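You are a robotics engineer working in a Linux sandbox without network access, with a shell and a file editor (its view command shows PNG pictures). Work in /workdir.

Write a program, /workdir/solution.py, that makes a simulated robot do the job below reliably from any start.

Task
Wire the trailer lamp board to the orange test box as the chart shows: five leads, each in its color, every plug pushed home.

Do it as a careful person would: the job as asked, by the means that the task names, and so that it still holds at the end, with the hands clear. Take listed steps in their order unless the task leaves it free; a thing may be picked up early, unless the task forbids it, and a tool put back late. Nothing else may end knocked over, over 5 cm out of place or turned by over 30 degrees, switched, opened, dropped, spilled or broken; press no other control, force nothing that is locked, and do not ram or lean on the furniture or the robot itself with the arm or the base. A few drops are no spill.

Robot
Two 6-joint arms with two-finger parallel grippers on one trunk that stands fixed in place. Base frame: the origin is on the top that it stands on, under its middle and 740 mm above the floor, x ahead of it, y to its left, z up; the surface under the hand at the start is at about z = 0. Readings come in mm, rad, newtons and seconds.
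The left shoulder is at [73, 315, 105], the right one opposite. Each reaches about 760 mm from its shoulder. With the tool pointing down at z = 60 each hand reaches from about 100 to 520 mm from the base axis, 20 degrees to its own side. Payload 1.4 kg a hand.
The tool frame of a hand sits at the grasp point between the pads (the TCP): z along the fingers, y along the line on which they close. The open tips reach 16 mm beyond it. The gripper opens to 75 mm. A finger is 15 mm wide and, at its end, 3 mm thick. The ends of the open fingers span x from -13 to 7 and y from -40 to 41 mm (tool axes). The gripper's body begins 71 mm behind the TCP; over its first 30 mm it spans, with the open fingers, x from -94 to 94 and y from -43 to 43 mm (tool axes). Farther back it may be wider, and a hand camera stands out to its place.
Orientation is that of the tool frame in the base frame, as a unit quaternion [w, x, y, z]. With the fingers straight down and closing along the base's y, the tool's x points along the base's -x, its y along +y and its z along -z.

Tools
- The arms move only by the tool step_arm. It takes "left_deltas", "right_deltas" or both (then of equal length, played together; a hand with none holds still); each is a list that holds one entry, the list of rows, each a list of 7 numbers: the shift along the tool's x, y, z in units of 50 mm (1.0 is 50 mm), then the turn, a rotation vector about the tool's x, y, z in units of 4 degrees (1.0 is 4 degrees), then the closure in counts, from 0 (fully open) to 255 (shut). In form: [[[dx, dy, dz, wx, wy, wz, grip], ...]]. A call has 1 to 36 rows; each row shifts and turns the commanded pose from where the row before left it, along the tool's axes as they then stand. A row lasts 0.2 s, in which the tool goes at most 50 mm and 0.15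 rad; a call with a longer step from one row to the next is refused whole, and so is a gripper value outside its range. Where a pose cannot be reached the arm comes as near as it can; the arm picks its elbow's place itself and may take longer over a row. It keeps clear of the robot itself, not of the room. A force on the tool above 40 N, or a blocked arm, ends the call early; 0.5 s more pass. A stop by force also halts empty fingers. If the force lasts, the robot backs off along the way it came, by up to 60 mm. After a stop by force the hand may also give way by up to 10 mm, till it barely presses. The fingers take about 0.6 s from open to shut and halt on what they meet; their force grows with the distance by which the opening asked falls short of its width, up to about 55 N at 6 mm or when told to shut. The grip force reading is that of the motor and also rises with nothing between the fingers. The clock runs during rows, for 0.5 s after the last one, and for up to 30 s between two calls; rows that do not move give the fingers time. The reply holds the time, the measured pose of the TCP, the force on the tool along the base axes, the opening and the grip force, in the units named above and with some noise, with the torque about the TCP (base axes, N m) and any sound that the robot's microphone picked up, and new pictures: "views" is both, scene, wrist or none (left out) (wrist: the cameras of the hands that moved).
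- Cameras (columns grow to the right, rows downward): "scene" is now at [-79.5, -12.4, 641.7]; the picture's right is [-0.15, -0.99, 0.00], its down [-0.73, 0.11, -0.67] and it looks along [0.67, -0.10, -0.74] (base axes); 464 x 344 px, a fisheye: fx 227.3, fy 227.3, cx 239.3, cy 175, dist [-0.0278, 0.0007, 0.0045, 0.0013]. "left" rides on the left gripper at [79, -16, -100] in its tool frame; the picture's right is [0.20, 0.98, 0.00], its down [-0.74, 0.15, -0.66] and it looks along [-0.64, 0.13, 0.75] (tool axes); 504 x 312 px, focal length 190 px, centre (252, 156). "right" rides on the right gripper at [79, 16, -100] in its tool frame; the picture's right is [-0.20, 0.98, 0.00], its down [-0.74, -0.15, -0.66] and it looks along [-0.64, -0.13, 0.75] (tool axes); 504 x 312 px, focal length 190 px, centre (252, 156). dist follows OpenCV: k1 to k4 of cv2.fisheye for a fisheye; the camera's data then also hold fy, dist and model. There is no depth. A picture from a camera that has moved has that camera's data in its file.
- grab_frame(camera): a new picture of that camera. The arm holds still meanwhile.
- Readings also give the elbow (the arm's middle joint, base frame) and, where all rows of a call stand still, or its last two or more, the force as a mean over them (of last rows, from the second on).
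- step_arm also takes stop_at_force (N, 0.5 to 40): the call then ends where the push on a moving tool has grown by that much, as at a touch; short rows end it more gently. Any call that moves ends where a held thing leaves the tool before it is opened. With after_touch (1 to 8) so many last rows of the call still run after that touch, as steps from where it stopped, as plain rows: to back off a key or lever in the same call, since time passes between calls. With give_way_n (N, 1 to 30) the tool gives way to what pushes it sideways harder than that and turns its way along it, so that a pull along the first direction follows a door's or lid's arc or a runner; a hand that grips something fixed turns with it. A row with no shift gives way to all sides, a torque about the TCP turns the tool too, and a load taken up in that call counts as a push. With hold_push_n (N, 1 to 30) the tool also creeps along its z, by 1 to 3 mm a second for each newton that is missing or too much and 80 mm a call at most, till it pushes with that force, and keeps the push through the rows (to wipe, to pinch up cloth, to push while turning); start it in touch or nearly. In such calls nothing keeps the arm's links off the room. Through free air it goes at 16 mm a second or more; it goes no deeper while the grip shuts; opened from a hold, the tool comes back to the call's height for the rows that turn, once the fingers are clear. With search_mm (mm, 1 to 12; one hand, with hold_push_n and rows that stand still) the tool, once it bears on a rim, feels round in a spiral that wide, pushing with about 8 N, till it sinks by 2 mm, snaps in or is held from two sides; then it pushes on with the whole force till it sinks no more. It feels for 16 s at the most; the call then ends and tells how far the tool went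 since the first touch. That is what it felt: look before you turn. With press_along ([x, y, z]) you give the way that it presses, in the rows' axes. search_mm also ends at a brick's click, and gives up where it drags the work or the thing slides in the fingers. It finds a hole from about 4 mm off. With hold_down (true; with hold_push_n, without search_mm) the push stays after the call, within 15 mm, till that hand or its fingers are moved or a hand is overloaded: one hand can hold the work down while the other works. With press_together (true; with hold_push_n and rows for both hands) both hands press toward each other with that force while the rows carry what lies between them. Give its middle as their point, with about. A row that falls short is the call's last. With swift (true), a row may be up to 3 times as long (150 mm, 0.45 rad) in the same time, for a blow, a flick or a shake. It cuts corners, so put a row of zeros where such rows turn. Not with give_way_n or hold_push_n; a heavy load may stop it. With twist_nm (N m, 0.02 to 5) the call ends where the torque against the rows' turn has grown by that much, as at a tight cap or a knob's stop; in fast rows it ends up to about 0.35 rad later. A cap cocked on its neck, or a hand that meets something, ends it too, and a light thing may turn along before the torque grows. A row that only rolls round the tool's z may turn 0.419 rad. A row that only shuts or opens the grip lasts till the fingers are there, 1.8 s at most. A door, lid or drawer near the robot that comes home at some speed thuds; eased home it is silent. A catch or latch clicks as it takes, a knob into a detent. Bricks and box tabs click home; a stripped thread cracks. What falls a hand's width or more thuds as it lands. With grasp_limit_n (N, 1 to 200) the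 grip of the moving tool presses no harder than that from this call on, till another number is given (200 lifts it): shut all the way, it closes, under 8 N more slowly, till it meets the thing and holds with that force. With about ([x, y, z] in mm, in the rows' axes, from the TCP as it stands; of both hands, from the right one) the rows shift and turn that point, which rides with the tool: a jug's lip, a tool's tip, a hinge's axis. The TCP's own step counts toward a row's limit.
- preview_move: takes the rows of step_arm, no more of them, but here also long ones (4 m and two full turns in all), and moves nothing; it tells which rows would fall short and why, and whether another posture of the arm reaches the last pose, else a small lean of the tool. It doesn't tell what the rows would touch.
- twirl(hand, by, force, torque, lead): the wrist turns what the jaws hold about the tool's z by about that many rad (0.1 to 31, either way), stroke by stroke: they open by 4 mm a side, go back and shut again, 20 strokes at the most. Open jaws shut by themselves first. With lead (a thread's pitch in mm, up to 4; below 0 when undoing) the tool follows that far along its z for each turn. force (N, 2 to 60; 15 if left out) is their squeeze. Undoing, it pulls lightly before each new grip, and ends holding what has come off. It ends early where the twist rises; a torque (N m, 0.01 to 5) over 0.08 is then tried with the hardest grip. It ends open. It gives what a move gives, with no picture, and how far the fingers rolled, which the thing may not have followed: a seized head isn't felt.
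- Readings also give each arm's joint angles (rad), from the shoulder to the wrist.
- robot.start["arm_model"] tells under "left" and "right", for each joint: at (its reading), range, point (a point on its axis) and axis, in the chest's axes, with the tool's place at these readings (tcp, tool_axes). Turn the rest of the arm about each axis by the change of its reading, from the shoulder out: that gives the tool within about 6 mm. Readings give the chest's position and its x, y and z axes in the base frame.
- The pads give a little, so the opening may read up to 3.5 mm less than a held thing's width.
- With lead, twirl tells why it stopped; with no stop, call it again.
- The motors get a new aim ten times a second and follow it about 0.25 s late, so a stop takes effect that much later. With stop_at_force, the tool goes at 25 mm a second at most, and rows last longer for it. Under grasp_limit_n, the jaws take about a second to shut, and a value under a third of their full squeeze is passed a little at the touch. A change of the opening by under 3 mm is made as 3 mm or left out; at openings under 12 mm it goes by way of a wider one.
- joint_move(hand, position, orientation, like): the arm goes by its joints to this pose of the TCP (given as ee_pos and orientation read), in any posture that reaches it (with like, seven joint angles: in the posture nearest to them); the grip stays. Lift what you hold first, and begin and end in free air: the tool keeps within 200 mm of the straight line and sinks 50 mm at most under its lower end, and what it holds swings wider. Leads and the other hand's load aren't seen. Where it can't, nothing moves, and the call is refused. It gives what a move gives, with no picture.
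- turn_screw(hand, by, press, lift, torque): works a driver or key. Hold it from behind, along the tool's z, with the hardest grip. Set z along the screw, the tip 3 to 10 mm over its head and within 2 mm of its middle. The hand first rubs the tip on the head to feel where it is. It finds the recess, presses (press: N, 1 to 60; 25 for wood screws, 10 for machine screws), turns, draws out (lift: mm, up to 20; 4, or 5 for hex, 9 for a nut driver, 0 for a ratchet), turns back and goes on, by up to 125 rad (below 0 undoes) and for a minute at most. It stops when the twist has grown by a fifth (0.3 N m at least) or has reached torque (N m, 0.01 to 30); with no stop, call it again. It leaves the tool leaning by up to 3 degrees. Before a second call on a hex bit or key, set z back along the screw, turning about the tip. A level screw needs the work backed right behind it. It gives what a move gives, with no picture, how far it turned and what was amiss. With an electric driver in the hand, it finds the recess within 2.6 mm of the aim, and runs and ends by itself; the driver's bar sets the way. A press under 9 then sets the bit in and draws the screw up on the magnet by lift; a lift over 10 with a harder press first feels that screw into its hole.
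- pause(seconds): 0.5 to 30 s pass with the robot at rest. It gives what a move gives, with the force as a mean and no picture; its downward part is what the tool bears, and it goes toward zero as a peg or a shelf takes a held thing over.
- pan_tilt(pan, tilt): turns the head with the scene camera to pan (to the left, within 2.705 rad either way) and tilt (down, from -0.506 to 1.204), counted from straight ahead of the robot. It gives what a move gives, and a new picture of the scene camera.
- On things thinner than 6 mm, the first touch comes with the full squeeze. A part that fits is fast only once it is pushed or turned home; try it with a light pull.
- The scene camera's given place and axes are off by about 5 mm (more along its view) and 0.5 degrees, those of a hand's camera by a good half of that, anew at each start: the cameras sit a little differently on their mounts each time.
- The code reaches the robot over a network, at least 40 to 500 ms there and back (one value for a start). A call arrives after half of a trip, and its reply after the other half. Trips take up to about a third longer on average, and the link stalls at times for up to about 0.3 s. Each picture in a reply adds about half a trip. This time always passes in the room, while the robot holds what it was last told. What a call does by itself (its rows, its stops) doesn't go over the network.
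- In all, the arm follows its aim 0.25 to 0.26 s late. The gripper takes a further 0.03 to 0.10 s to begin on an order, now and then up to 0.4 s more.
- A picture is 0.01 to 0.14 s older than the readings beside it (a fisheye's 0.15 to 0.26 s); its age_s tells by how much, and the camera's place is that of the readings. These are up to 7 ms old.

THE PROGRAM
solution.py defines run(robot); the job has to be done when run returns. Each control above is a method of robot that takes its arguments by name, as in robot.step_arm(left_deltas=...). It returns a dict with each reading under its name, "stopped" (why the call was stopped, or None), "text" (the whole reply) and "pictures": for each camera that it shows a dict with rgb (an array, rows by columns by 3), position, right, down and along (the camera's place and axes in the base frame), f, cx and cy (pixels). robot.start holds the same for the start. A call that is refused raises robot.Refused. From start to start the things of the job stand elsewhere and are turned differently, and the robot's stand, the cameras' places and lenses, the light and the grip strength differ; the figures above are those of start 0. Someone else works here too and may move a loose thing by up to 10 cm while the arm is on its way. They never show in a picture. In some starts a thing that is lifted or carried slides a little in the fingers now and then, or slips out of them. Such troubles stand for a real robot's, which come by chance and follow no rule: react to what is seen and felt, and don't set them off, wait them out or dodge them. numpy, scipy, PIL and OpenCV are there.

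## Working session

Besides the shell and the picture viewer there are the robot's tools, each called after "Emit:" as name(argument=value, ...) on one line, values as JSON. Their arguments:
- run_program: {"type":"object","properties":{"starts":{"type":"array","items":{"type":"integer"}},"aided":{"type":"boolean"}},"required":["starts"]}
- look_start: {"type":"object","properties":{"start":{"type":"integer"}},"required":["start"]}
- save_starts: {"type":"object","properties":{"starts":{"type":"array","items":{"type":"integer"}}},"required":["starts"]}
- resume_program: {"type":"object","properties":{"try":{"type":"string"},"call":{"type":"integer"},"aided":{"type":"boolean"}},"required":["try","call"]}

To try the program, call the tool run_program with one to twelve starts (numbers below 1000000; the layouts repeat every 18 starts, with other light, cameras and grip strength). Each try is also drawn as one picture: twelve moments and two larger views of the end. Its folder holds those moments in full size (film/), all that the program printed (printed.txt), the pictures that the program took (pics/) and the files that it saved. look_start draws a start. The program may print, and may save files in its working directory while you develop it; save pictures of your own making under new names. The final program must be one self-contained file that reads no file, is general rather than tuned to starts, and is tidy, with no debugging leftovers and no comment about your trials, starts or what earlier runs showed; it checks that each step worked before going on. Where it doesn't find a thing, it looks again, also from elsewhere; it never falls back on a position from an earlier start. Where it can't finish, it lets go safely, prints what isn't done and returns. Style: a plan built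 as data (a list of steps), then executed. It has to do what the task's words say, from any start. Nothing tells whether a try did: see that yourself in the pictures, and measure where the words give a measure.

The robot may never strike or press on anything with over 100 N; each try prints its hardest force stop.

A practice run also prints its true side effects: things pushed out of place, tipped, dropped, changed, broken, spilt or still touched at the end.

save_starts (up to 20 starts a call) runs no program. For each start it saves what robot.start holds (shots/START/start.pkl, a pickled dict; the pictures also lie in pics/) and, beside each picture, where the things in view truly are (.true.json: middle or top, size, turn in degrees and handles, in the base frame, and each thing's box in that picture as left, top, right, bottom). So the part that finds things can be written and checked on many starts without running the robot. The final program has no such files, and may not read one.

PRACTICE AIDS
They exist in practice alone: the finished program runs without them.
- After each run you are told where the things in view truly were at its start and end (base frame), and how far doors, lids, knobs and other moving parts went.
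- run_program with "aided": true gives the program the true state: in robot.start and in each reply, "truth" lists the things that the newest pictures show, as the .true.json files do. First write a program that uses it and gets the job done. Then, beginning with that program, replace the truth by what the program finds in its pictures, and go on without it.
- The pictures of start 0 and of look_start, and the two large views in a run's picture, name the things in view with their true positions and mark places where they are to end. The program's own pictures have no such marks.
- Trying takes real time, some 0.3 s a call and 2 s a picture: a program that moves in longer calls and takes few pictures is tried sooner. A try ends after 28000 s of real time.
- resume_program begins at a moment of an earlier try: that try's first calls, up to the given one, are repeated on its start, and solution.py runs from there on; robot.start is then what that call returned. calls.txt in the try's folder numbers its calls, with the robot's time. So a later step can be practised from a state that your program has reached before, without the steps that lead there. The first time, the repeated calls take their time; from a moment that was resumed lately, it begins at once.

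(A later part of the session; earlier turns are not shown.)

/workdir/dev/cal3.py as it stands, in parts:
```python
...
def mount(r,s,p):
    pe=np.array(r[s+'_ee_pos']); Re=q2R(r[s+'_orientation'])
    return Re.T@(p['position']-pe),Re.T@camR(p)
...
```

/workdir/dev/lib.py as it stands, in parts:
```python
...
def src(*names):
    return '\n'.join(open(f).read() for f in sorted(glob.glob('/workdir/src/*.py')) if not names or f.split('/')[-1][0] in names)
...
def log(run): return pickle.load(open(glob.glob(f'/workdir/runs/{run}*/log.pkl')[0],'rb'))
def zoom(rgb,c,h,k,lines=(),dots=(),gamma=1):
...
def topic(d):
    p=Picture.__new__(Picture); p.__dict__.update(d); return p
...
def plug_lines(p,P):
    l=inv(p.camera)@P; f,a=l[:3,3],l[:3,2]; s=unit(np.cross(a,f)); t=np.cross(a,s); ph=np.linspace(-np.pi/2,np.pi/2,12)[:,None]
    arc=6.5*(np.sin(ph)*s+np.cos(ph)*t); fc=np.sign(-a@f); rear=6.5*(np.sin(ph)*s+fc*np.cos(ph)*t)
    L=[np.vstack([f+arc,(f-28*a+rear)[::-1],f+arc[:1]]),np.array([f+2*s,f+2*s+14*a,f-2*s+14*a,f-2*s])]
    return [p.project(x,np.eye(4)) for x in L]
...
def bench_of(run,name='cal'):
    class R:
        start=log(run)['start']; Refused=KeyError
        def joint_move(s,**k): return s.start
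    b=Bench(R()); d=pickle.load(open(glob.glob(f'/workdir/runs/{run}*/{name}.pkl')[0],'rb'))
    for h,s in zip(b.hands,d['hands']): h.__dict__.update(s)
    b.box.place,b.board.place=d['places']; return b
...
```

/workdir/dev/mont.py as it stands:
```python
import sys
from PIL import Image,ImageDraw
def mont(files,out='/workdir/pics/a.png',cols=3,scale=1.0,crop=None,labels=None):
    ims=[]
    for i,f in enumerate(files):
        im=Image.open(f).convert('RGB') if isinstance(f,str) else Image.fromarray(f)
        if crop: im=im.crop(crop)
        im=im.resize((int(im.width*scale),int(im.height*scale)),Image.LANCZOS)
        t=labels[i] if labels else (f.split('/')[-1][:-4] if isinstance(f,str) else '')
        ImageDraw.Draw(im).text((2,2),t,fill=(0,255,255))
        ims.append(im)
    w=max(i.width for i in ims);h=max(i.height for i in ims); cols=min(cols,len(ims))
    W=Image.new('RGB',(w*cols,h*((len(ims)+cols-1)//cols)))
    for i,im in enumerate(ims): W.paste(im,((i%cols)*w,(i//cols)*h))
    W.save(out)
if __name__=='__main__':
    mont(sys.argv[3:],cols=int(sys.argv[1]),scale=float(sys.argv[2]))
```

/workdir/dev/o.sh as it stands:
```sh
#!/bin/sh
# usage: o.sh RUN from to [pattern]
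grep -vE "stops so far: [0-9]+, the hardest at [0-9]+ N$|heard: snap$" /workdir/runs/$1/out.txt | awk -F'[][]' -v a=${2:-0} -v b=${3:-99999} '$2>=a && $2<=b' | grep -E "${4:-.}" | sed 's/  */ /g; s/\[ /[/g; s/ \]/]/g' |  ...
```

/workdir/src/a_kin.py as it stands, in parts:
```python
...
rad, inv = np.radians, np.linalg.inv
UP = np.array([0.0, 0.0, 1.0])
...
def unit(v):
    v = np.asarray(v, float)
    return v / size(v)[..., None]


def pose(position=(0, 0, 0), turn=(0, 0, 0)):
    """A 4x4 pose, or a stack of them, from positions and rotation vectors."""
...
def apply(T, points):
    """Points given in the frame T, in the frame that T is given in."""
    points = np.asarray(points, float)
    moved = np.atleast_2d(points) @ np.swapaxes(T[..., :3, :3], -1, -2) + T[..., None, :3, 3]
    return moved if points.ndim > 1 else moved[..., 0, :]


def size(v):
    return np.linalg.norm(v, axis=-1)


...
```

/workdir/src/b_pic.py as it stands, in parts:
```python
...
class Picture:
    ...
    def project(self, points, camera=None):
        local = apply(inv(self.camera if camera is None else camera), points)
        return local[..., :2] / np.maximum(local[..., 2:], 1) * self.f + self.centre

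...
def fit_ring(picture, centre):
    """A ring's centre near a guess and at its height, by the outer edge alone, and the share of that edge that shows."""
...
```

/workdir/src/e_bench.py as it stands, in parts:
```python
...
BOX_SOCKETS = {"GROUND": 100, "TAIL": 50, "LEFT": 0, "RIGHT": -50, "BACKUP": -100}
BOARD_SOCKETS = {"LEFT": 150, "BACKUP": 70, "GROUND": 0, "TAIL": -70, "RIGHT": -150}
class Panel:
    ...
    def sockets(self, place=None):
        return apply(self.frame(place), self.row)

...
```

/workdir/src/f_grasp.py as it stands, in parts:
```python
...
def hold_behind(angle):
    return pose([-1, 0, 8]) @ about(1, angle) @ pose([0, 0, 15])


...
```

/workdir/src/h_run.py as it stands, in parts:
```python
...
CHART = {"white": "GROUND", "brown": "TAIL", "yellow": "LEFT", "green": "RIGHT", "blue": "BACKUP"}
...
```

```bash
cd /workdir && for s in 0 1 2 3; do echo == $s; dev/o.sh 023_start$s 0 9999 "sunk|pushed|eased|insertion|hold left" | awk '{ if ($2=="sunk") printf "s%s ", $3; else if ($2=="pushed") printf "p%s%s ", $3, substr($4,1,1); else if ($2=="eased") printf "e%s ", $5; else if ($2=="hold") printf "\n%s hold %s ang %s %s ", $1, $5, $(NF-2), $(NF-1); else printf "c%s ", $4 }' | grep " c"; echo; done; dev/o.sh 023_start2 0 9999 "STEP|TROUBLE" | tail -22
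```

```text
== 0
[139] hold 0.55 ang [24.5 25.3] c4.8 s4.3 s3.6 s3.5 s8.3 p8F p15T e-2.8] 
[231] hold 0.6 ang [25.1 25.4] c-2.0 s5.6 p8T e-0.8] 
[288] hold 0.71 ang [23.9 25.7] c15.5 s3.4 s11.6 p8F p15T e-1.5] 
[347] hold 0.59 ang [25.7 23.6] c-2.0 s2.7 s10.3 p8F p15F p22F e1.3] 
[473] hold 0.61 ang [25.1 26.] c-0.6 s4.0 s4.0 s3.5 s3.8 s6.7 p8F p15T e-2.8] 
[556] hold 0.3 ang [24.9 26.4] c4.7 s9.3 p8T e-0.9] 
[621] hold 0.31 ang [25.2 19.2] c6.2 s0.0 s3.9 s3.9 s0.2 s3.4 s3.7 s3.3 s4.2 s3.8 s0.1 

== 1
[99] hold 0.46 ang [25.6 25.2] c4.8 s3.2 s7.7 p8T e-0.6] 
[155] hold 0.47 ang [25.6 25.7] c-2.0 s3.2 s2.6 s2.9 s2.6 s3.0 s6.8 p8F p15T e-1.5] 
[231] hold 0.45 ang [25.1 25.8] c4.7 s2.7 s10.2 p8F p15T e-0.4] 
[380] hold 0.45 ang [25. 25.8] c-1.7 s8.0 p8T e-0.4] 
[523] hold 0.59 ang [25.2 27.4] c3.5 s2.9 s2.8 s9.8 p8T e-1.4] 
[677] hold 0.31 ang [25.1 24.4] c5.4 s2.5 s2.7 s3.0 s2.4 s2.7 s2.4 s2.6 s2.9 s2.1 s2.9 
[810] hold 0.61 ang [25.1 25.5] c5.1 s0.6 s4.1 s6.4 p8T e1.2] 

== 2
[99] hold 0.5 ang [24.7 23.6] c6.0 s2.1 s2.0 s2.4 s2.3 s10.0 p8F p15T e-0.4] 
[177] hold 0.67 ang [25. 26.4] c-2.0 s1.4 s9.0 p8T e-0.8] 
[225] hold 0.25 ang [25.2 21.4] c5.1 s7.7 p8T e-0.6] 
[271] hold 0.65 ang [25. 24.5] c-1.9 s2.1 s6.5 p8T e-1.8] 
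[364] hold 0.56 ang [25.3 26.4] c-0.5 s2.2 s5.6 p8T e-1.7] 
[422] hold 0.63 ang [25.5 24.7] c4.7 s5.9 p8F p15F p22F e3.3] 
[485] hold 0.31 ang [25.1 26.7] c-1.6 s8.0 p8F p15F 
[549] hold 0.59 ang [24.8 25.7] c4.0 s3.4 s6.8 p8T e-1.7] 
[616] hold 0.31 ang [25.1 24.9] c3.5 s2.2 s9.3 p8F p15T e-1.6] 
[685] hold 0.54 ang [24.8 24.] c2.3 s7.9 p8F p15F p22F e4.3] 
[789] hold 0.36 ang [24.8 41.1] c0.5 s3.6 s3.7 s3.7 s3.1 s3.8 s3.9 s3.7 s4.8 s3.5 s3.6 
[917] hold 0.41 ang [25. 24.4] c4.5 s2.3 s9.4 p8F p15T e-1.3] 

== 3
[96] hold 0.61 ang [24.9 25.] c4.9 s9.5 p8F p15T e-0.3] 
[139] hold 0.53 ang [24.9 25.5] c-2.0 s0.6 s0.9 s1.0 s0.3 s4.5 s0.5 s4.9 s8.0 p8F p15T e0.3] 
[232] hold 0.47 ang [24.8 25.8] c4.6 s2.4 s10.4 p8F p15T e-2.] 
[280] hold 0.58 ang [25. 24.5] c-2.0 s3.2 s2.5 s2.6 s2.8 s2.8 s6.3 p8T e-2.4] 
[396] hold 0.47 ang [25. 26.6] c-1.3 s1.5 s6.4 p8T e-1.1] 
[513] hold 0.55 ang [24.1 25.3] c3.7 s9.1 p8T e-0.9] 
[574] hold 0.32 ang [24.8 17.1] c-0.4 s1.5 s1.9 s2.7 s2.6 s2.8 s3.0 s2.7 s3.8 s3.3 s3.7 

[289] STEP white test box 565
[311] TROUBLE the right hand can't reach its goal
[319] STEP white test box 633
[382] STEP white lamp board 787
[436] TROUBLE the white plug doesn't snap home
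[444] STEP white lamp board 949
[497] TROUBLE the left arm was stopped: stopped in row 10 (left hand): the force on the tool passed its limit at 41 N (the readings are from after the stop); the commande
[505] STEP white lamp board 1099
[569] STEP yellow lamp board 1254
[636] STEP yellow test box 1410
[699] TROUBLE the yellow plug doesn't snap home
[707] STEP yellow test box 1583
[724] TROUBLE the right hand can't reach its goal
[732] STEP yellow test box 1647
[865] TROUBLE the yellow plug doesn't enter its socket
[873] STEP blue lamp board 1886
[937] STEP blue test box 2047
[957] TROUBLE no blue plug is seen where it can be taken
[965] STEP blue test box 2104
[985] TROUBLE no blue plug is seen where it can be taken
[993] STEP blue test box 2164
[1013] TROUBLE no blue plug is seen where it can be taken
```

```bash
cd /workdir && cat dev/lib.py | head -60; python - <<'E'
exec(open('/workdir/dev/lib.py').read()); exec(src())
L=log('023_start0')
for n in L['notes']:
    if n['tag']=='touch':
        print([t for t in n['truth'] if 'plug' in t['name']][:3]); break
E
```

```text
import pickle,sys,glob,json; sys.path.insert(0,'/workdir/dev')
from mont import mont
import numpy as np
np.set_printoptions(precision=2,suppress=True,linewidth=200)
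def src(*names):
    return '\n'.join(open(f).read() for f in sorted(glob.glob('/workdir/src/*.py')) if not names or f.split('/')[-1][0] in names)
def start(i): return pickle.load(open(f'/workdir/shots/{i}/start.pkl','rb'))
def log(run): return pickle.load(open(glob.glob(f'/workdir/runs/{run}*/log.pkl')[0],'rb'))
def zoom(rgb,c,h,k,lines=(),dots=(),gamma=1):
    import cv2
    x,y=np.round(c).astype(int); M=np.array([[k,0,(h-x+.5)*k-.5],[0,k,(h-y+.5)*k-.5]],float)
    im=cv2.warpAffine(rgb,M,(int(2*h*k),int(2*h*k)),flags=cv2.INTER_CUBIC); im=(255*(im/255.)**gamma).astype(np.uint8)
    f=lambda u:np.round(((np.asarray(u)-[x-h,y-h])*k-.5)*16).astype(np.int32)
    for l in lines: cv2.polylines(im,[f(l)],False,(0,255,255),1,cv2.LINE_AA,4)
    for d,col in zip(dots,[(255,0,255),(0,255,255),(255,255,0),(255,0,0)]):
        for u in d: cv2.circle(im,tuple(map(int,f(u))),16,col,-1,cv2.LINE_AA,4)
    return im
def topic(d):
    p=Picture.__new__(Picture); p.__dict__.update(d); return p
def tplugs(truth,colour=''):
    out=[]
    for t in truth or []:
        if 'plug' in t['name'] and t['name'].startswith(colour):
            a=np.radians(t['yaw']+90); out.append((t['name'].split()[0],np.array(t['centre'],float),np.array([np.cos(a),np.sin(a),0]),t))
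    return out
def plug_lines(p,P):
    l=inv(p.camera)@P; f,a=l[:3,3],l[:3,2]; s=unit(np.cross(a,f)); t=np.cross(a,s); ph=np.linspace(-np.pi/2,np.pi/2,12)[:,None]
    arc=6.5*(np.sin(ph)*s+np.cos(ph)*t); fc=np.sign(-a@f); rear=6.5*(np.sin(ph)*s+fc*np.cos(ph)*t)
    L=[np.vstack([f+arc,(f-28*a+rear)[::-1],f+arc[:1]]),np.array([f+2*s,f+2*s+14*a,f-2*s+14*a,f-2*s])]
    return [p.project(x,np.eye(4)) for x in L]
def tablecol(pics):
    c=np.vstack([chroma(p.rgb[:100:3,::3]).reshape(-1,2) for p in pics]); return np.median(c,0)
def bench_of(run,name='cal'):
    class R:
        start=log(run)['start']; Refused=KeyError
        def joint_move(s,**k): return s.start
    b=Bench(R()); d=pickle.load(open(glob.glob(f'/workdir/runs/{run}*/{name}.pkl')[0],'rb'))
    for h,s in zip(b.hands,d['hands']): h.__dict__.update(s)
    b.box.place,b.board.place=d['places']; return b
def jq(r,side): return np.array(r[side+'_joint angles'])[Chain.JOINTS]
[{'name': 'brown bullet plug', 'centre': [246.0, -239.0, 7.0], 'size': [13.0, 13.0, 52.0], 'yaw': -52.0, 'tilt': 90, 'foot_top_z': [-2.0, 15.0]}, {'name': 'brown bullet plug', 'centre': [347.0, -30.0, 65.0], 'size': [13.0, 13.0, 52.0], 'yaw': 139.0, 'tilt': 1, 'foot_top_z': [39.0, 91.0]}, {'name': 'green bullet plug', 'centre': [382.0, -298.0, 7.0], 'size': [13.0, 13.0, 52.0], 'yaw': 62.0, 'tilt': 90, 'foot_top_z': [0.0, 13.0]}]
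```

```bash
cd /workdir && cat > dev/ins.py <<'E'
import re
exec(open('/workdir/dev/lib.py').read()); exec(src())
for run in sys.argv[1:]:
    L=log(run); txt=open(glob.glob(f'/workdir/runs/{run}*/out.txt')[0]).read()
    steps=[(int(m[0]),m[1],m[2]) for m in re.findall(r'\[(\d+)\] STEP (\w+) (lamp board|test box)',txt)]
    sunk={int(a):float(b) for a,b in re.findall(r'\[(\d+)\] +sunk (\S+)',txt)}
    last=None
    for n in L['notes']:
        if n['tag'] not in('touch','hover'): continue
        _,c,pan=[s for s in steps if s[0]<=n['n']][-1]
        P=[t for t in n['truth'] if t['name']==('trailer lamp board' if pan=='lamp board' else 'five way test box')]
        if not P: continue
        P=P[0]; a=np.radians(P['yaw']+90); F=pose([*P['centre'][:2],0],[0,0,a])
        s=apply(F,[-18,BOARD_SOCKETS[CHART[c]],39] if pan=='lamp board' else [12,BOX_SOCKETS[CHART[c]],48])
        ts=[t for t in n['truth'] if t['name']==c+' bullet plug' and size(np.array(t['centre'])-s)<70]
        if not ts: continue
        t=ts[0]; est=n['plugs'][0]; cam=n['pose'][:3,0]*[1,1,0]; cam=unit(cam); side=np.cross(UP,cam)
        d=np.array(t['centre'])-s
        key=[x for x in steps if x[0]<=n['n']][-1]
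        if key!=last: print(); print(run,key,end=': '); last=key
        print(f"{n['tag'][0]}({d@cam:.0f},{d@side:.0f},{d[2]-26:.0f}|{t['tilt']}" + (f" s{sunk.get(n['n']-1)})" if n['tag']=='touch' else ')'),end=' ')
E
python dev/ins.py 023_start0 023_start1 023_start2 023_start3 | cut -c1-260
```

```text
023_start0 (105, 'brown', 'lamp board'): h(6,0,28|1) h(5,2,7|1) t(5,-0,0|1 s4.3) t(4,-1,0|1 s3.6) t(4,-1,0|1 s3.5) 
023_start0 (176, 'brown', 'test box'): h(1,2,28|2) h(3,-1,5|2) 
023_start0 (247, 'green', 'lamp board'): h(5,2,27|1) h(3,-1,2|1) t(5,-1,0|1 s3.4) 
023_start0 (312, 'green', 'test box'): h(4,0,28|2) h(4,1,7|1) t(5,1,0|2 s2.7) 
023_start0 (428, 'white', 'test box'): h(3,3,32|1) h(6,3,7|1) t(6,2,0|1 s4.0) t(4,2,0|1 s4.0) t(2,1,0|1 s3.5) t(3,2,0|1 s3.8) 
023_start0 (512, 'white', 'lamp board'): h(1,1,24|1) h(1,-0,4|0) 
023_start0 (570, 'yellow', 'lamp board'): h(-2,2,25|7) h(-0,2,4|6) t(1,1,0|6 s0.0) t(-2,1,-4|6 s3.9) t(-2,1,-5|7 s3.9) t(-4,-0,0|6 s0.2) t(-2,1,-4|6 s3.4) t(-2,1,-4|6 s3.7) t(-2,1,-4|7 s3.3) t(-2,1,-5|7 s4.2) t(-2,1,-4|7 s3.8) t(-4,1,0|6 s0.1) 
023_start1 (65, 'green', 'lamp board'): h(3,1,28|2) h(0,1,7|2) t(2,-1,0|2 s3.2) 
023_start1 (117, 'green', 'test box'): h(3,1,30|0) h(4,2,6|0) t(6,0,0|0 s3.2) t(4,1,0|1 s2.6) t(5,1,0|0 s2.9) t(2,2,0|0 s2.6) t(0,0,-5|1 s3.0) 
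023_start1 (199, 'brown', 'lamp board'): h(5,2,27|1) h(2,-1,7|0) t(3,0,0|0 s2.7) 
023_start1 (335, 'white', 'test box'): h(-0,1,29|1) h(-1,1,6|1) 
023_start1 (479, 'yellow', 'lamp board'): h(4,3,29|1) h(6,2,6|1) t(4,1,0|2 s2.9) t(3,2,0|1 s2.8) 
023_start1 (631, 'blue', 'lamp board'): h(4,2,29|1) h(5,3,6|1) t(3,2,0|1 s2.5) t(4,2,0|1 s2.7) t(3,2,0|1 s3.0) t(4,2,0|1 s2.4) t(5,1,0|1 s2.7) t(6,1,0|1 s2.4) t(3,1,0|1 s2.6) t(5,1,0|1 s2.9) t(5,3,0|1 s2.1) t(3,2,0|1 s2.9) 
023_start1 (755, 'blue', 'lamp board'): h(-0,1,23|1) h(-0,1,2|1) t(-2,-0,0|0 s0.6) t(1,1,-5|0 s4.1) 
023_start2 (64, 'green', 'lamp board'): h(2,1,27|2) h(1,-1,6|2) t(4,-0,0|2 s2.1) t(2,0,0|2 s2.0) t(3,-1,0|2 s2.4) t(3,-1,0|2 s2.3) 
023_start2 (148, 'green', 'test box'): h(3,1,28|1) h(3,1,5|1) t(2,1,0|1 s1.4) 
023_start2 (195, 'brown', 'lamp board'): h(1,1,26|1) h(0,0,4|0) 
023_start2 (239, 'brown', 'test box'): h(1,1,32|0) h(4,-1,6|0) t(4,1,0|1 s2.1) 
023_start2 (319, 'white', 'test box'): h(2,-1,30|1) h(1,-0,6|1) t(3,1,0|1 s2.2) 
023_start2 (382, 'white', 'lamp board'): h(0,-2,31|3) h(1,0,6|4) 
023_start2 (444, 'white', 'lamp board'): h(9,4,34|2) h(8,-1,12|2) 
023_start2 (505, 'white', 'lamp board'): h(3,0,31|1) h(3,0,6|0) t(5,-1,0|0 s3.4) 
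023_start2 (569, 'yellow', 'lamp board'): h(3,1,31|0) h(3,-0,7|0) t(2,0,0|0 s2.2) 
023_start2 (636, 'yellow', 'test box'): h(1,2,29|4) h(2,0,7|5) 
023_start2 (732, 'yellow', 'test box'): h(3,2,30|18) h(3,1,7|18) t(6,-4,-1|18 s3.6) t(7,-2,-1|18 s3.7) t(6,-3,-1|18 s3.7) t(5,-1,-1|18 s3.1) t(7,-2,-1|18 s3.8) t(6,-4,-1|18 s3.9) t(4,-1,-1|18 s3.7) t(7,0,-3|18 s4.8) t(6,-2,-1|18 s3.5) t(5,-2,-1|18 s3.6) 
023_start2 (873, 'blue', 'lamp board'): h(3,2,29|2) h(1,-0,7|2) t(4,0,0|2 s2.3) 
023_start3 (64, 'green', 'lamp board'): h(4,2,27|2) h(1,0,7|1) 
023_start3 (112, 'green', 'test box'): h(-2,1,28|4) h(-0,0,4|3) t(1,0,0|4 s0.6) t(3,0,0|4 s0.9) t(1,1,0|4 s1.0) t(2,1,0|4 s0.3) t(-2,0,-4|4 s4.5) t(-4,-1,0|4 s0.5) t(-2,0,-5|4 s4.9) 
023_start3 (205, 'brown', 'lamp board'): h(4,3,27|0) h(3,2,6|1) t(6,-1,0|0 s2.4) 
023_start3 (252, 'brown', 'test box'): h(4,1,30|0) h(4,-1,7|0) t(7,-0,0|1 s3.2) t(3,-1,0|1 s2.5) t(3,-0,0|0 s2.6) t(5,-0,0|1 s2.8) t(2,-2,0|0 s2.8) 
023_start3 (356, 'white', 'test box'): h(1,-2,30|0) h(2,-1,5|0) t(3,-0,0|0 s1.5) 
023_start3 (467, 'yellow', 'lamp board'): h(3,-0,29|1) h(2,-0,4|1) 
023_start3 (528, 'yellow', 'test box'): h(-2,0,28|12) h(0,-1,3|12) t(-2,1,-1|15 s1.5) t(-3,-1,-1|19 s1.9) t(-1,-2,-2|20 s2.7) t(-0,-1,-2|22 s2.6) t(-1,-2,-2|22 s2.8) t(3,-0,-2|23 s3.0) t(-0,0,-2|23 s2.7) t(2,-1,-2|24 s3.8) t(4,-1,-2|24 s3.3) t(0,-1,-2|24 s3.7)
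```

```bash
cd /workdir && cat > dev/ins2.py <<'E'
import re
exec(open('/workdir/dev/lib.py').read()); exec(src())
rows={'hover':[], 'touch':[]}
for run in sys.argv[1:]:
    L=log(run); txt=open(glob.glob(f'/workdir/runs/{run}*/out.txt')[0]).read(); b=bench_of(run)
    steps=[(int(m[0]),m[1],m[2]) for m in re.findall(r'\[(\d+)\] STEP (\w+) (lamp board|test box)',txt)]
    for n in L['notes']:
        if n['tag'] not in('touch','hover'): continue
        _,c,pan=[s for s in steps if s[0]<=n['n']][-1]
        P=[t for t in n['truth'] if t['name']==('trailer lamp board' if pan=='lamp board' else 'five way test box')]
        if not P: continue
        P=P[0]; a=np.radians(P['yaw']+90); F=pose([*P['centre'][:2],0],[0,0,a])
        s=apply(F,[-18,BOARD_SOCKETS[CHART[c]],39] if pan=='lamp board' else [12,BOX_SOCKETS[CHART[c]],48])
        ts=[t for t in n['truth'] if t['name']==c+' bullet plug' and size(np.array(t['centre'])-s)<70]
        if not ts or ts[0]['tilt']>2: continue
        t=ts[0]; est=n['plugs'][0]; cam=unit(n['pose'][:3,0]*[1,1,0]); side=np.cross(UP,cam); R=np.array([cam,side,UP])
        d=R@(np.array(t['centre'])-s)-[0,0,26]
        panel=b.board if pan=='lamp board' else b.box; so=panel.sockets()[panel.labels.index(CHART[c])]
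        tip=apply(est,[0,0,14]); pic=topic(n['pic'])
        ring,share=fit_ring(pic, so if n['tag']=='hover' else np.r_[so[:2],tip[2]])
        e=R@(tip-ring)
        if n['tag']=='hover' and d[2]>15: continue
        if n['tag']=='touch' and d[2]<-1: continue
        rows[n['tag']].append(np.r_[d,e,R@(ring-so),share])
for k,v in rows.items():
    v=np.array(v); print(k,len(v),'true',v[:,:3].mean(0),v[:,:3].std(0),'est',v[:,3:6].mean(0),v[:,3:6].std(0),'diff',(v[:,:3]-v[:,3:6]).mean(0),(v[:,:3]-v[:,3:6]).std(0),'ring-socket',v[:,6:9].mean(0),v[:,6:9].std(0))
E
python dev/ins2.py 023_start0 023_start1 023_start2 023_start3; dev/o.sh 023_start1 678 712
```

```text
hover 27 true [2.73 0.38 5.93] [2.11 1.16 1.84] est [0.58 0.18 4.53] [1.25 1.11 1.16] diff [2.15 0.2  1.4 ] [2.12 0.53 1.33] ring-socket [-0.25 -0.62  0.  ] [1.   0.52 0.  ]
touch 45 true [3.7  0.53 0.  ] [1.56 1.15 0.  ] est [4.25 0.66 0.  ] [2.91 2.02 0.  ] diff [-0.55 -0.13  0.  ] [2.65 1.49 0.  ] ring-socket [-2.64 -0.77 -2.75] [2.78 1.58 0.7 ]
[678] insertion cost 5.4 turn -30.0 outward -15.0 120
[681] socket [0.4 0.2] 0.69
[683] socket [0.7 0.1] 0.39
[684] settle [0.8] 
[685] sunk 2.5 [-2.1 0.4] [-0.9 -0.3 15.1]
[686] socket [7.5 4.2] 0.17
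[688] settle [4. 1.] 
[689] sunk 2.7 [-2.7 0.2] [-3.1 1.3 11.8]
[690] socket [8.3 6.6] 0.25
[692] settle [5. 0.8] 
[693] sunk 3.0 [-2.4 0.3] [-0.1 -0.7 13.5]
[694] socket [8.2 0.4] 0.28
[698] settle [9.5 0.8] 
[699] sunk 2.4 [-2.8 -0.2] [1.4 1. 8.1]
[700] socket [9.9 2.2] 0.19
[705] settle [8.2 1.7 1.] 
[706] sunk 2.7 [-2.8 1.1] [-4.5 1.2 6.9]
[707] socket [7.9 -3.] 0.25
[712] settle [7.6 1.8 0.8] 
```

```bash
cd /workdir && cat > dev/pk.py <<'E'
exec(open('/workdir/dev/lib.py').read()); exec(src())
# usage: pk.py run:call ...   whole pictures of the notes nearest to those calls
ims=[];lab=[]
for a in sys.argv[1:]:
    run,c=a.split(':'); L=log(run); n=min(L['notes'],key=lambda n:abs(n['n']-int(c)))
    p=topic(n['pic']); lines=[l for P in n['plugs'] for l in plug_lines(p,P)]
    ims.append(zoom(p.rgb,[252,252],252,1,lines)[:312]); lab.append(f"{run[-6:]} {n['n']} {n['tag']} {n['side']}")
mont(ims,cols=3,labels=lab)
E
python dev/pk.py 023_start1:264 023_start1:397 023_start1:399 023_start1:549 023_start1:841 023_start2:939 023_start3:427 023_start3:770 023_start0:412; dev/o.sh 023_start3 416 437 | grep -v settle;  dev/o.sh 023_start3 760 779 | grep -v settle
```

```text
[416] STEP white lamp board 949
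[424] found white views 4 costs [4.4 126.5]
[424] pick white left [265.1 333.9 6.5] [-0.7 0.7] angle -105.0 tilt 0.0
[427] seen 0.65 [0. 0.4 -2.8]
[429] seen 0.28 [-0. 1. -0.9]
[429] TROUBLE the white plug is no longer where it was seen
[437] STEP white lamp board 991
[760] STEP blue lamp board 1750
[766] found blue views 3 costs [10.8 159.4]
[766] pick blue left [375. 546.3 6.5] [-1. 0.2] angle 90.0 tilt 0.0
[769] seen 0.63 [0. -0.1 1.4]
[771] seen 0.53 [-0. -0.1 -1.2]
[778] down rise 3.0 miss [1.2 -0. -1.8]
[779] closed 24.1
[779] TROUBLE the left hand missed the blue plug
```

View /workdir/pics/a.png

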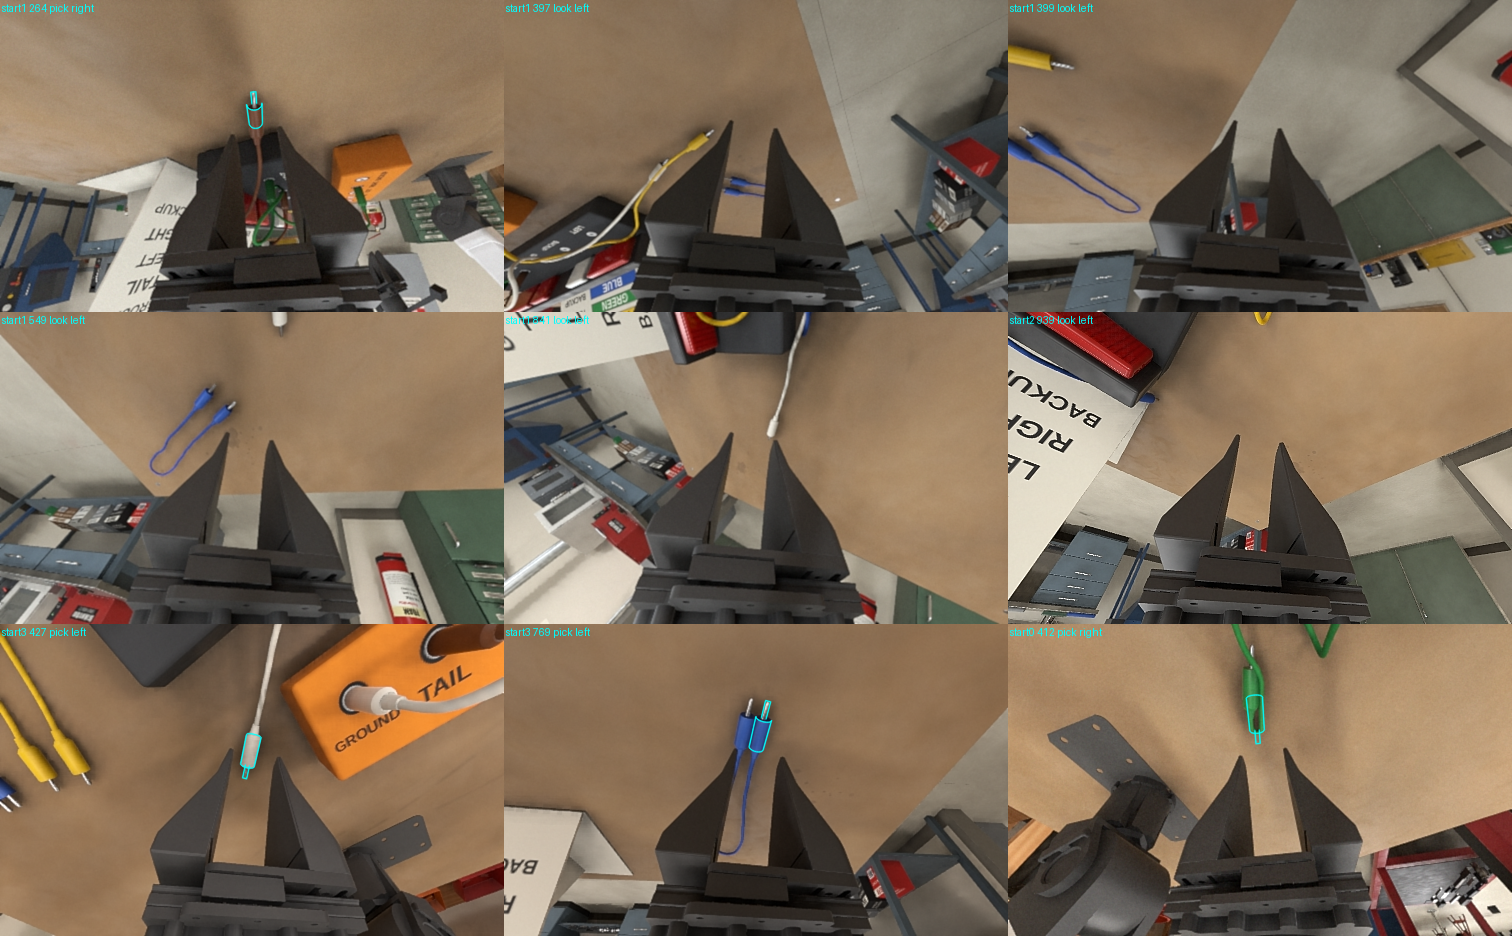

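```bash
cd /workdir && cat > dev/pz.py <<'E'
exec(open('/workdir/dev/lib.py').read()); exec(src())
# usage: pz.py half run:call ...   zooms round the first plug of the notes nearest to those calls
ims=[];lab=[]; h=int(sys.argv[1])
for a in sys.argv[2:]:
    run,c=a.split(':'); L=log(run); n=min(L['notes'],key=lambda n:abs(n['n']-int(c)))
    p=topic(n['pic']); lines=[l for P in n['plugs'] for l in plug_lines(p,P)]
    ims.append(zoom(p.rgb,p.project(apply(n['plugs'][0],[0,0,4])),h,140/h,lines,gamma=0.7)); lab.append(f"{run[-6:]} {n['n']} {n['tag']}")
mont(ims,cols=5,labels=lab)
E
python dev/pz.py 60 023_start0:352 023_start0:358 023_start2:427 023_start2:429 023_start2:489 023_start2:491 023_start2:689 023_start2:691 023_start1:681 023_start1:686; dev/o.sh 023_start2 422 437;  dev/o.sh 023_start2 485 497; dev/o.sh 023_start3 690 702
```

```text
[422] hold left score 0.63 off [-0.8 0.2 1.8] angle [25.5 24.7] 11.8
[423] insertion cost 4.7 turn -5.0 outward -25.0 120
[427] socket [0.2 -1.1] 1.0
[429] socket [-0. 0.9] 1.0
[430] settle [0.9] 
[431] sunk 5.9 [0.7 0.7] [2.4 -0.7 5.9]
[432] pushed 8 False [-0.2 0.4 2.6] [-3.6 0. 20.3]
[433] pushed 15 False [-3.5 1.7 -4.8] [-4.7 0.9 31.1]
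[434] pushed 22 False [-3.5 2. -5.5] [-5.2 1.8 32.]
[435] eased [0.5 -0.2 3.3]
[436] TROUBLE the white plug doesn't snap home
[485] hold left score 0.31 off [-10.1 -0.3 6.4] angle [25.1 26.7] 11.8
[486] insertion cost -1.6 turn 0.0 outward -25.0 120
[489] socket [0.5 1.5] 1.0
[491] socket [0.6 -0.8] 1.0
[492] settle [0.5] 
[493] sunk 8.0 [-4. 0.9] [0.2 0.5 11.3]
[494] pushed 8 False [-0.4 -0.3 4.8] [-2.3 1.4 17.7]
[495] pushed 15 False [-2.8 2. -1.7] [-5.3 1.7 28.3]
[496] robot: step_arm stops so far: 1, the hardest at 41 N | stopped in row 10 (left hand): the force on the tool passed its limit at 41 N (the readings are from after th
[497] TROUBLE the left arm was stopped: stopped in row 10 (left hand): the force on the tool passed its limit at 41 N (the readings are from after the stop); the commande
[693] seen 0.52 [-2.1 -3. -0.3] [-1. 1.4 0.]
[695] seen 0.39 [-3.3 -1.1 3.3] [-0.7 0.8 -0.]
[696] settle [1.] 
[697] closed 12.0
[700] hold left score 0.47 off [-0.5 -0. 3.4] angle [25. 24.8] 11.8
[701] robot: step_arm stops so far: 1, the hardest at 40 N | stopped in row 11 (right hand): the force on the tool passed its limit at 40 N (the readings are from after t
[702] TROUBLE the right arm was stopped: stopped in row 11 (right hand): the force on the tool passed its limit at 40 N (the readings are from after the stop); the comman
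```

View /workdir/pics/a.png

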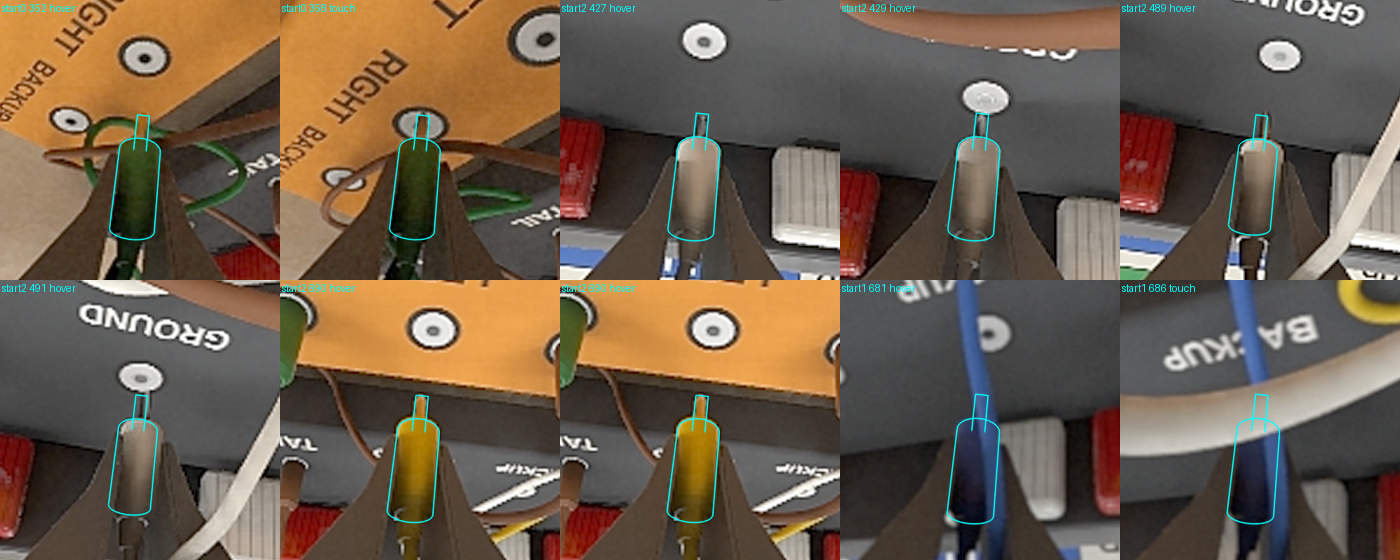

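```bash
cd /workdir && python dev/pk.py 023_start3:693 023_start3:700 023_start3:712 023_start3:656 023_start2:939 023_start3:454; dev/o.sh 023_start3 654 693 "meet|pick|closed"; dev/o.sh 023_start2 300 312 | cut -c1-220
```

```text
[656] pick yellow left [262.7 389.9 6.5] [-0.5 -0.9] angle 90.0 tilt 0.0
[671] closed 11.5
[673] meet -100 cost 5.2 [5.2 5.3 15.9 8. 8.8 10.9] [278. 232. 171.] roll 119.0 pin [-0.8 0.2 -0.5] giver [0.4 -0.5 -0.8] taker [0.7 0.5 -0.6] y [0.1 -0.8 -0.5] ray [0.2 
[684] closed 2.2
[688] meet 25 cost 6.1 [8.2 6.1 8.2] [300. 358. 178.] roll 138.0 pin [0.9 -0.4 -0.] giver [0.2 1. -0.2] taker [0.9 -0.1 -0.4] y [-0.3 -0.7 -0.6] ray [0.6 0.2 -0.8]
[303] settle [1.6 1.7 2.1 1.6 2.7 0.3] 
[304] down rise 3.2 miss [1.3 -1. -2.5]
[305] closed 11.8
[307] hold left score 0.58 off [-2. 0.5 0.2] angle [90.2 92.9] 11.8
[307] meet 115 cost 10.9 [17.9 15.5 18.9 10.9 10.9 11.4] [243. 224. 176.] roll 280.0 pin [-0.5 -0.9 -0.1] giver [0.7 -0.3 -0.6] taker [-0.1 0.7 -0.8] y [-0.8 0.4 0.5] ray
[311] seen 0.59 [1.6 0.7 -0.8] [3.1 -0.9 -0.]
[311] TROUBLE the right hand can't reach its goal
```

View /workdir/pics/a.png

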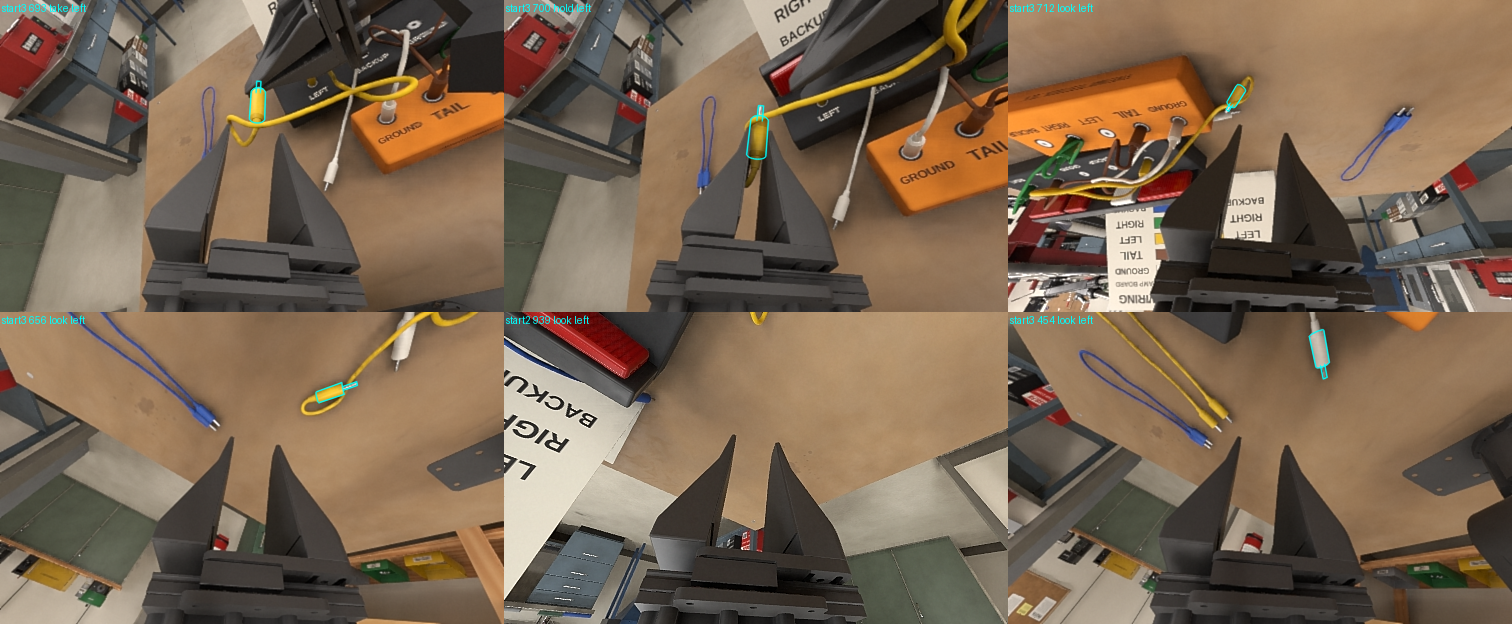

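```bash
cd /workdir && cat > dev/ins3.py <<'E'
import re
exec(open('/workdir/dev/lib.py').read()); exec(src())
R_=[]
for run in sys.argv[1:]:
    L=log(run); txt=open(glob.glob(f'/workdir/runs/{run}*/out.txt')[0]).read(); b=bench_of(run); h=b.left
    steps=[(int(m[0]),m[1],m[2]) for m in re.findall(r'\[(\d+)\] STEP (\w+) (lamp board|test box)',txt)]
    N=L['notes']
    for i,n in enumerate(N):
        if not(n['tag']=='hover' and N[i-1]['tag']=='hover'): continue
        hn=N[i-2]; tk=N[i-3]
        _,c,pan=[s for s in steps if s[0]<=n['n']][-1]
        P=[t for t in n['truth'] if t['name']==('trailer lamp board' if pan=='lamp board' else 'five way test box')]
        if not P: continue
        P=P[0]; a=np.radians(P['yaw']+90); F=pose([*P['centre'][:2],0],[0,0,a])
        s=apply(F,[-18,BOARD_SOCKETS[CHART[c]],39] if pan=='lamp board' else [12,BOX_SOCKETS[CHART[c]],48])
        ts=[t for t in n['truth'] if t['name']==c+' bullet plug' and size(np.array(t['centre'])-s)<70]
        if not ts: continue
        t=ts[0]; panel=b.board if pan=='lamp board' else b.box; so=panel.sockets()[panel.labels.index(CHART[c])]
        ring,share=fit_ring(topic(n['pic']),so)
        true=apply(inv(n['pose']),ring+np.array(t['centre'])-s)
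        fit=apply(inv(hn['pose'])@hn['plugs'][0],[0,0,-12]); nom=apply(hold_behind(rad(25)),[0,0,-12])
        m=re.search(r'\[%d\] +hold left score (\S+) off \[(.*?)\]'%hn['n'],txt); off=np.array(m[2].split(),float)
        prior=fit-(inv(hn['pose'])@hn['plugs'][0])[:3,:3]@off
        ray=unit(true-h.mount[:3,3]); up=np.cross([0,1,0],ray)
        f=lambda v:np.array([(v-true)@ray,(v-true)@up])
        R_.append(np.r_[f(nom),f(prior),f(fit),true[1],float(m[1])]); print(run[-1],hn['n'],c[:3],t['tilt'],np.round(R_[-1],1))
R_=np.array(R_); g=R_[:,-1]>0.4
print('along ray / across: nominal, prior, fit'); print(R_[g].mean(0)); print(R_[g].std(0))
E
python dev/ins3.py 023_start0 023_start1 023_start2 023_start3
```

```text
0 139 bro 1 [ 3.6 -0.9  3.5 -1.   3.7 -0.5  0.   0.6]
0 231 bro 2 [ 1.3  0.5  0.8  0.1  2.7 -0.  -0.   0.6]
0 288 gre 1 [ 1.9 -0.2  2.4 -0.7  2.6  0.1 -0.1  0.7]
0 347 gre 1 [ 1.7  0.4  1.6  1.2  4.   0.1 -0.5  0.6]
0 473 whi 1 [ 4.7  0.1  4.3  0.3  5.5  0.7 -0.1  0.6]
0 556 whi 0 [-1.2  0.5 -0.5 -0.5  5.   0.1  0.7  0.3]
0 621 yel 6 [-2.1 -0.2 -2.1 -1.  -0.5  0.1 -0.3  0.3]
1 99 gre 2 [1.7 0.6 1.8 1.  1.5 0.2 0.6 0.5]
1 155 gre 0 [6.6 0.5 6.  1.  5.3 0.2 0.  0.5]
1 231 bro 0 [ 3.1  1.3  2.7  0.9  2.6  0.8 -0.2  0.4]
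1 380 whi 1 [-2.6 -0.7 -3.  -0.7 -0.4  0.2  0.3  0.4]
1 523 yel 1 [ 2.8 -0.7  3.8 -1.1  3.4  0.1 -0.3  0.6]
1 677 blu 1 [ 3.8 -0.5  4.2  0.2  2.9 -0.6 -0.2  0.3]
1 810 blu 1 [-2.8 -4.9 -2.8 -5.2 -2.5 -0.  -0.2  0.6]
2 99 gre 2 [ 3.4 -1.1  2.6 -1.1  2.2 -0.  -0.1  0.5]
2 177 gre 1 [ 2.5  0.   2.2 -0.   1.8 -0.3 -0.2  0.7]
2 225 bro 0 [ 1.   0.  -0.3  0.1 -3.8 -0.3  0.1  0.2]
2 271 bro 0 [ 5.4 -0.3  4.4 -0.   3.2 -0.2 -0.1  0.6]
2 364 whi 1 [ 0.7  0.3  1.4 -0.4  2.1  0.5 -0.1  0.6]
2 422 whi 4 [ 2.  -2.   1.2 -1.6  2.8 -0.5  0.5  0.6]
2 485 whi 2 [-0.3  0.6 -0.4  0.1 11.4  1.  -0.3  0.3]
2 549 whi 0 [ 2.  -0.3  2.3 -1.   3.2  0.   0.1  0.6]
2 616 yel 0 [-1.1 -1.5 -1.3 -1.4  1.8  0.2  0.4  0.3]
2 685 yel 5 [ 1.4 -1.   1.4 -1.4  2.1 -0.6  0.4  0.5]
2 789 yel 18 [-3.1 -1.4  1.7 -4.6  5.   0.8  0.   0.4]
2 917 blu 2 [ 1.   0.9  1.5  0.7  2.4  0.3 -0.   0.4]
3 96 gre 1 [ 1.3 -0.3  1.3 -0.   1.3  0.2  0.6  0.6]
3 139 gre 3 [-0.5  0.9 -0.7  0.7 -0.1 -0.8  0.1  0.5]
3 232 bro 1 [ 3.7  0.5  3.2  0.3  3.7  0.6 -0.2  0.5]
3 280 bro 0 [ 2.3 -1.6  3.  -1.1  4.2 -0.   0.5  0.6]
3 396 whi 0 [-0.9  0.8  0.   0.1  1.9  0.3  1.   0.5]
3 513 yel 1 [-1.3 -0.7 -1.1 -0.3  0.6  0.4  0.2  0.6]
3 574 yel 12 [ -9.3  -6.  -11.6  -3.6  -0.7   1.   -0.    0.3]
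along ray / across: nominal, prior, fit
[ 1.8  -0.32  1.75 -0.38  2.39  0.07  0.09  0.55]
[2.22 1.23 2.07 1.26 1.72 0.4  0.35 0.08]
```

```bash
cd /workdir && cat > dev/ins4.py <<'E'
import re
exec(open('/workdir/dev/lib.py').read()); exec(src())
ims=[];lab=[]
for run in sys.argv[1:]:
    L=log(run); txt=open(glob.glob(f'/workdir/runs/{run}*/out.txt')[0]).read(); b=bench_of(run); h=b.left
    steps=[(int(m[0]),m[1],m[2]) for m in re.findall(r'\[(\d+)\] STEP (\w+) (lamp board|test box)',txt)]
    N=L['notes']
    for i,n in enumerate(N):
        if not(n['tag']=='hover' and N[i-1]['tag']=='hold'): continue
        _,c,pan=[s for s in steps if s[0]<=n['n']][-1]
        p=topic(n['pic']); P=n['plugs'][0]
        ims.append(zoom(p.rgb,p.project(apply(P,[0,0,-4])),24,140/48,[],gamma=0.5)); lab.append(f"{run[-1]} {n['n']}")
mont(ims,cols=11,labels=lab)
E
python dev/ins4.py 023_start0 023_start1 023_start2 023_start3
```

```text
(no output)
```

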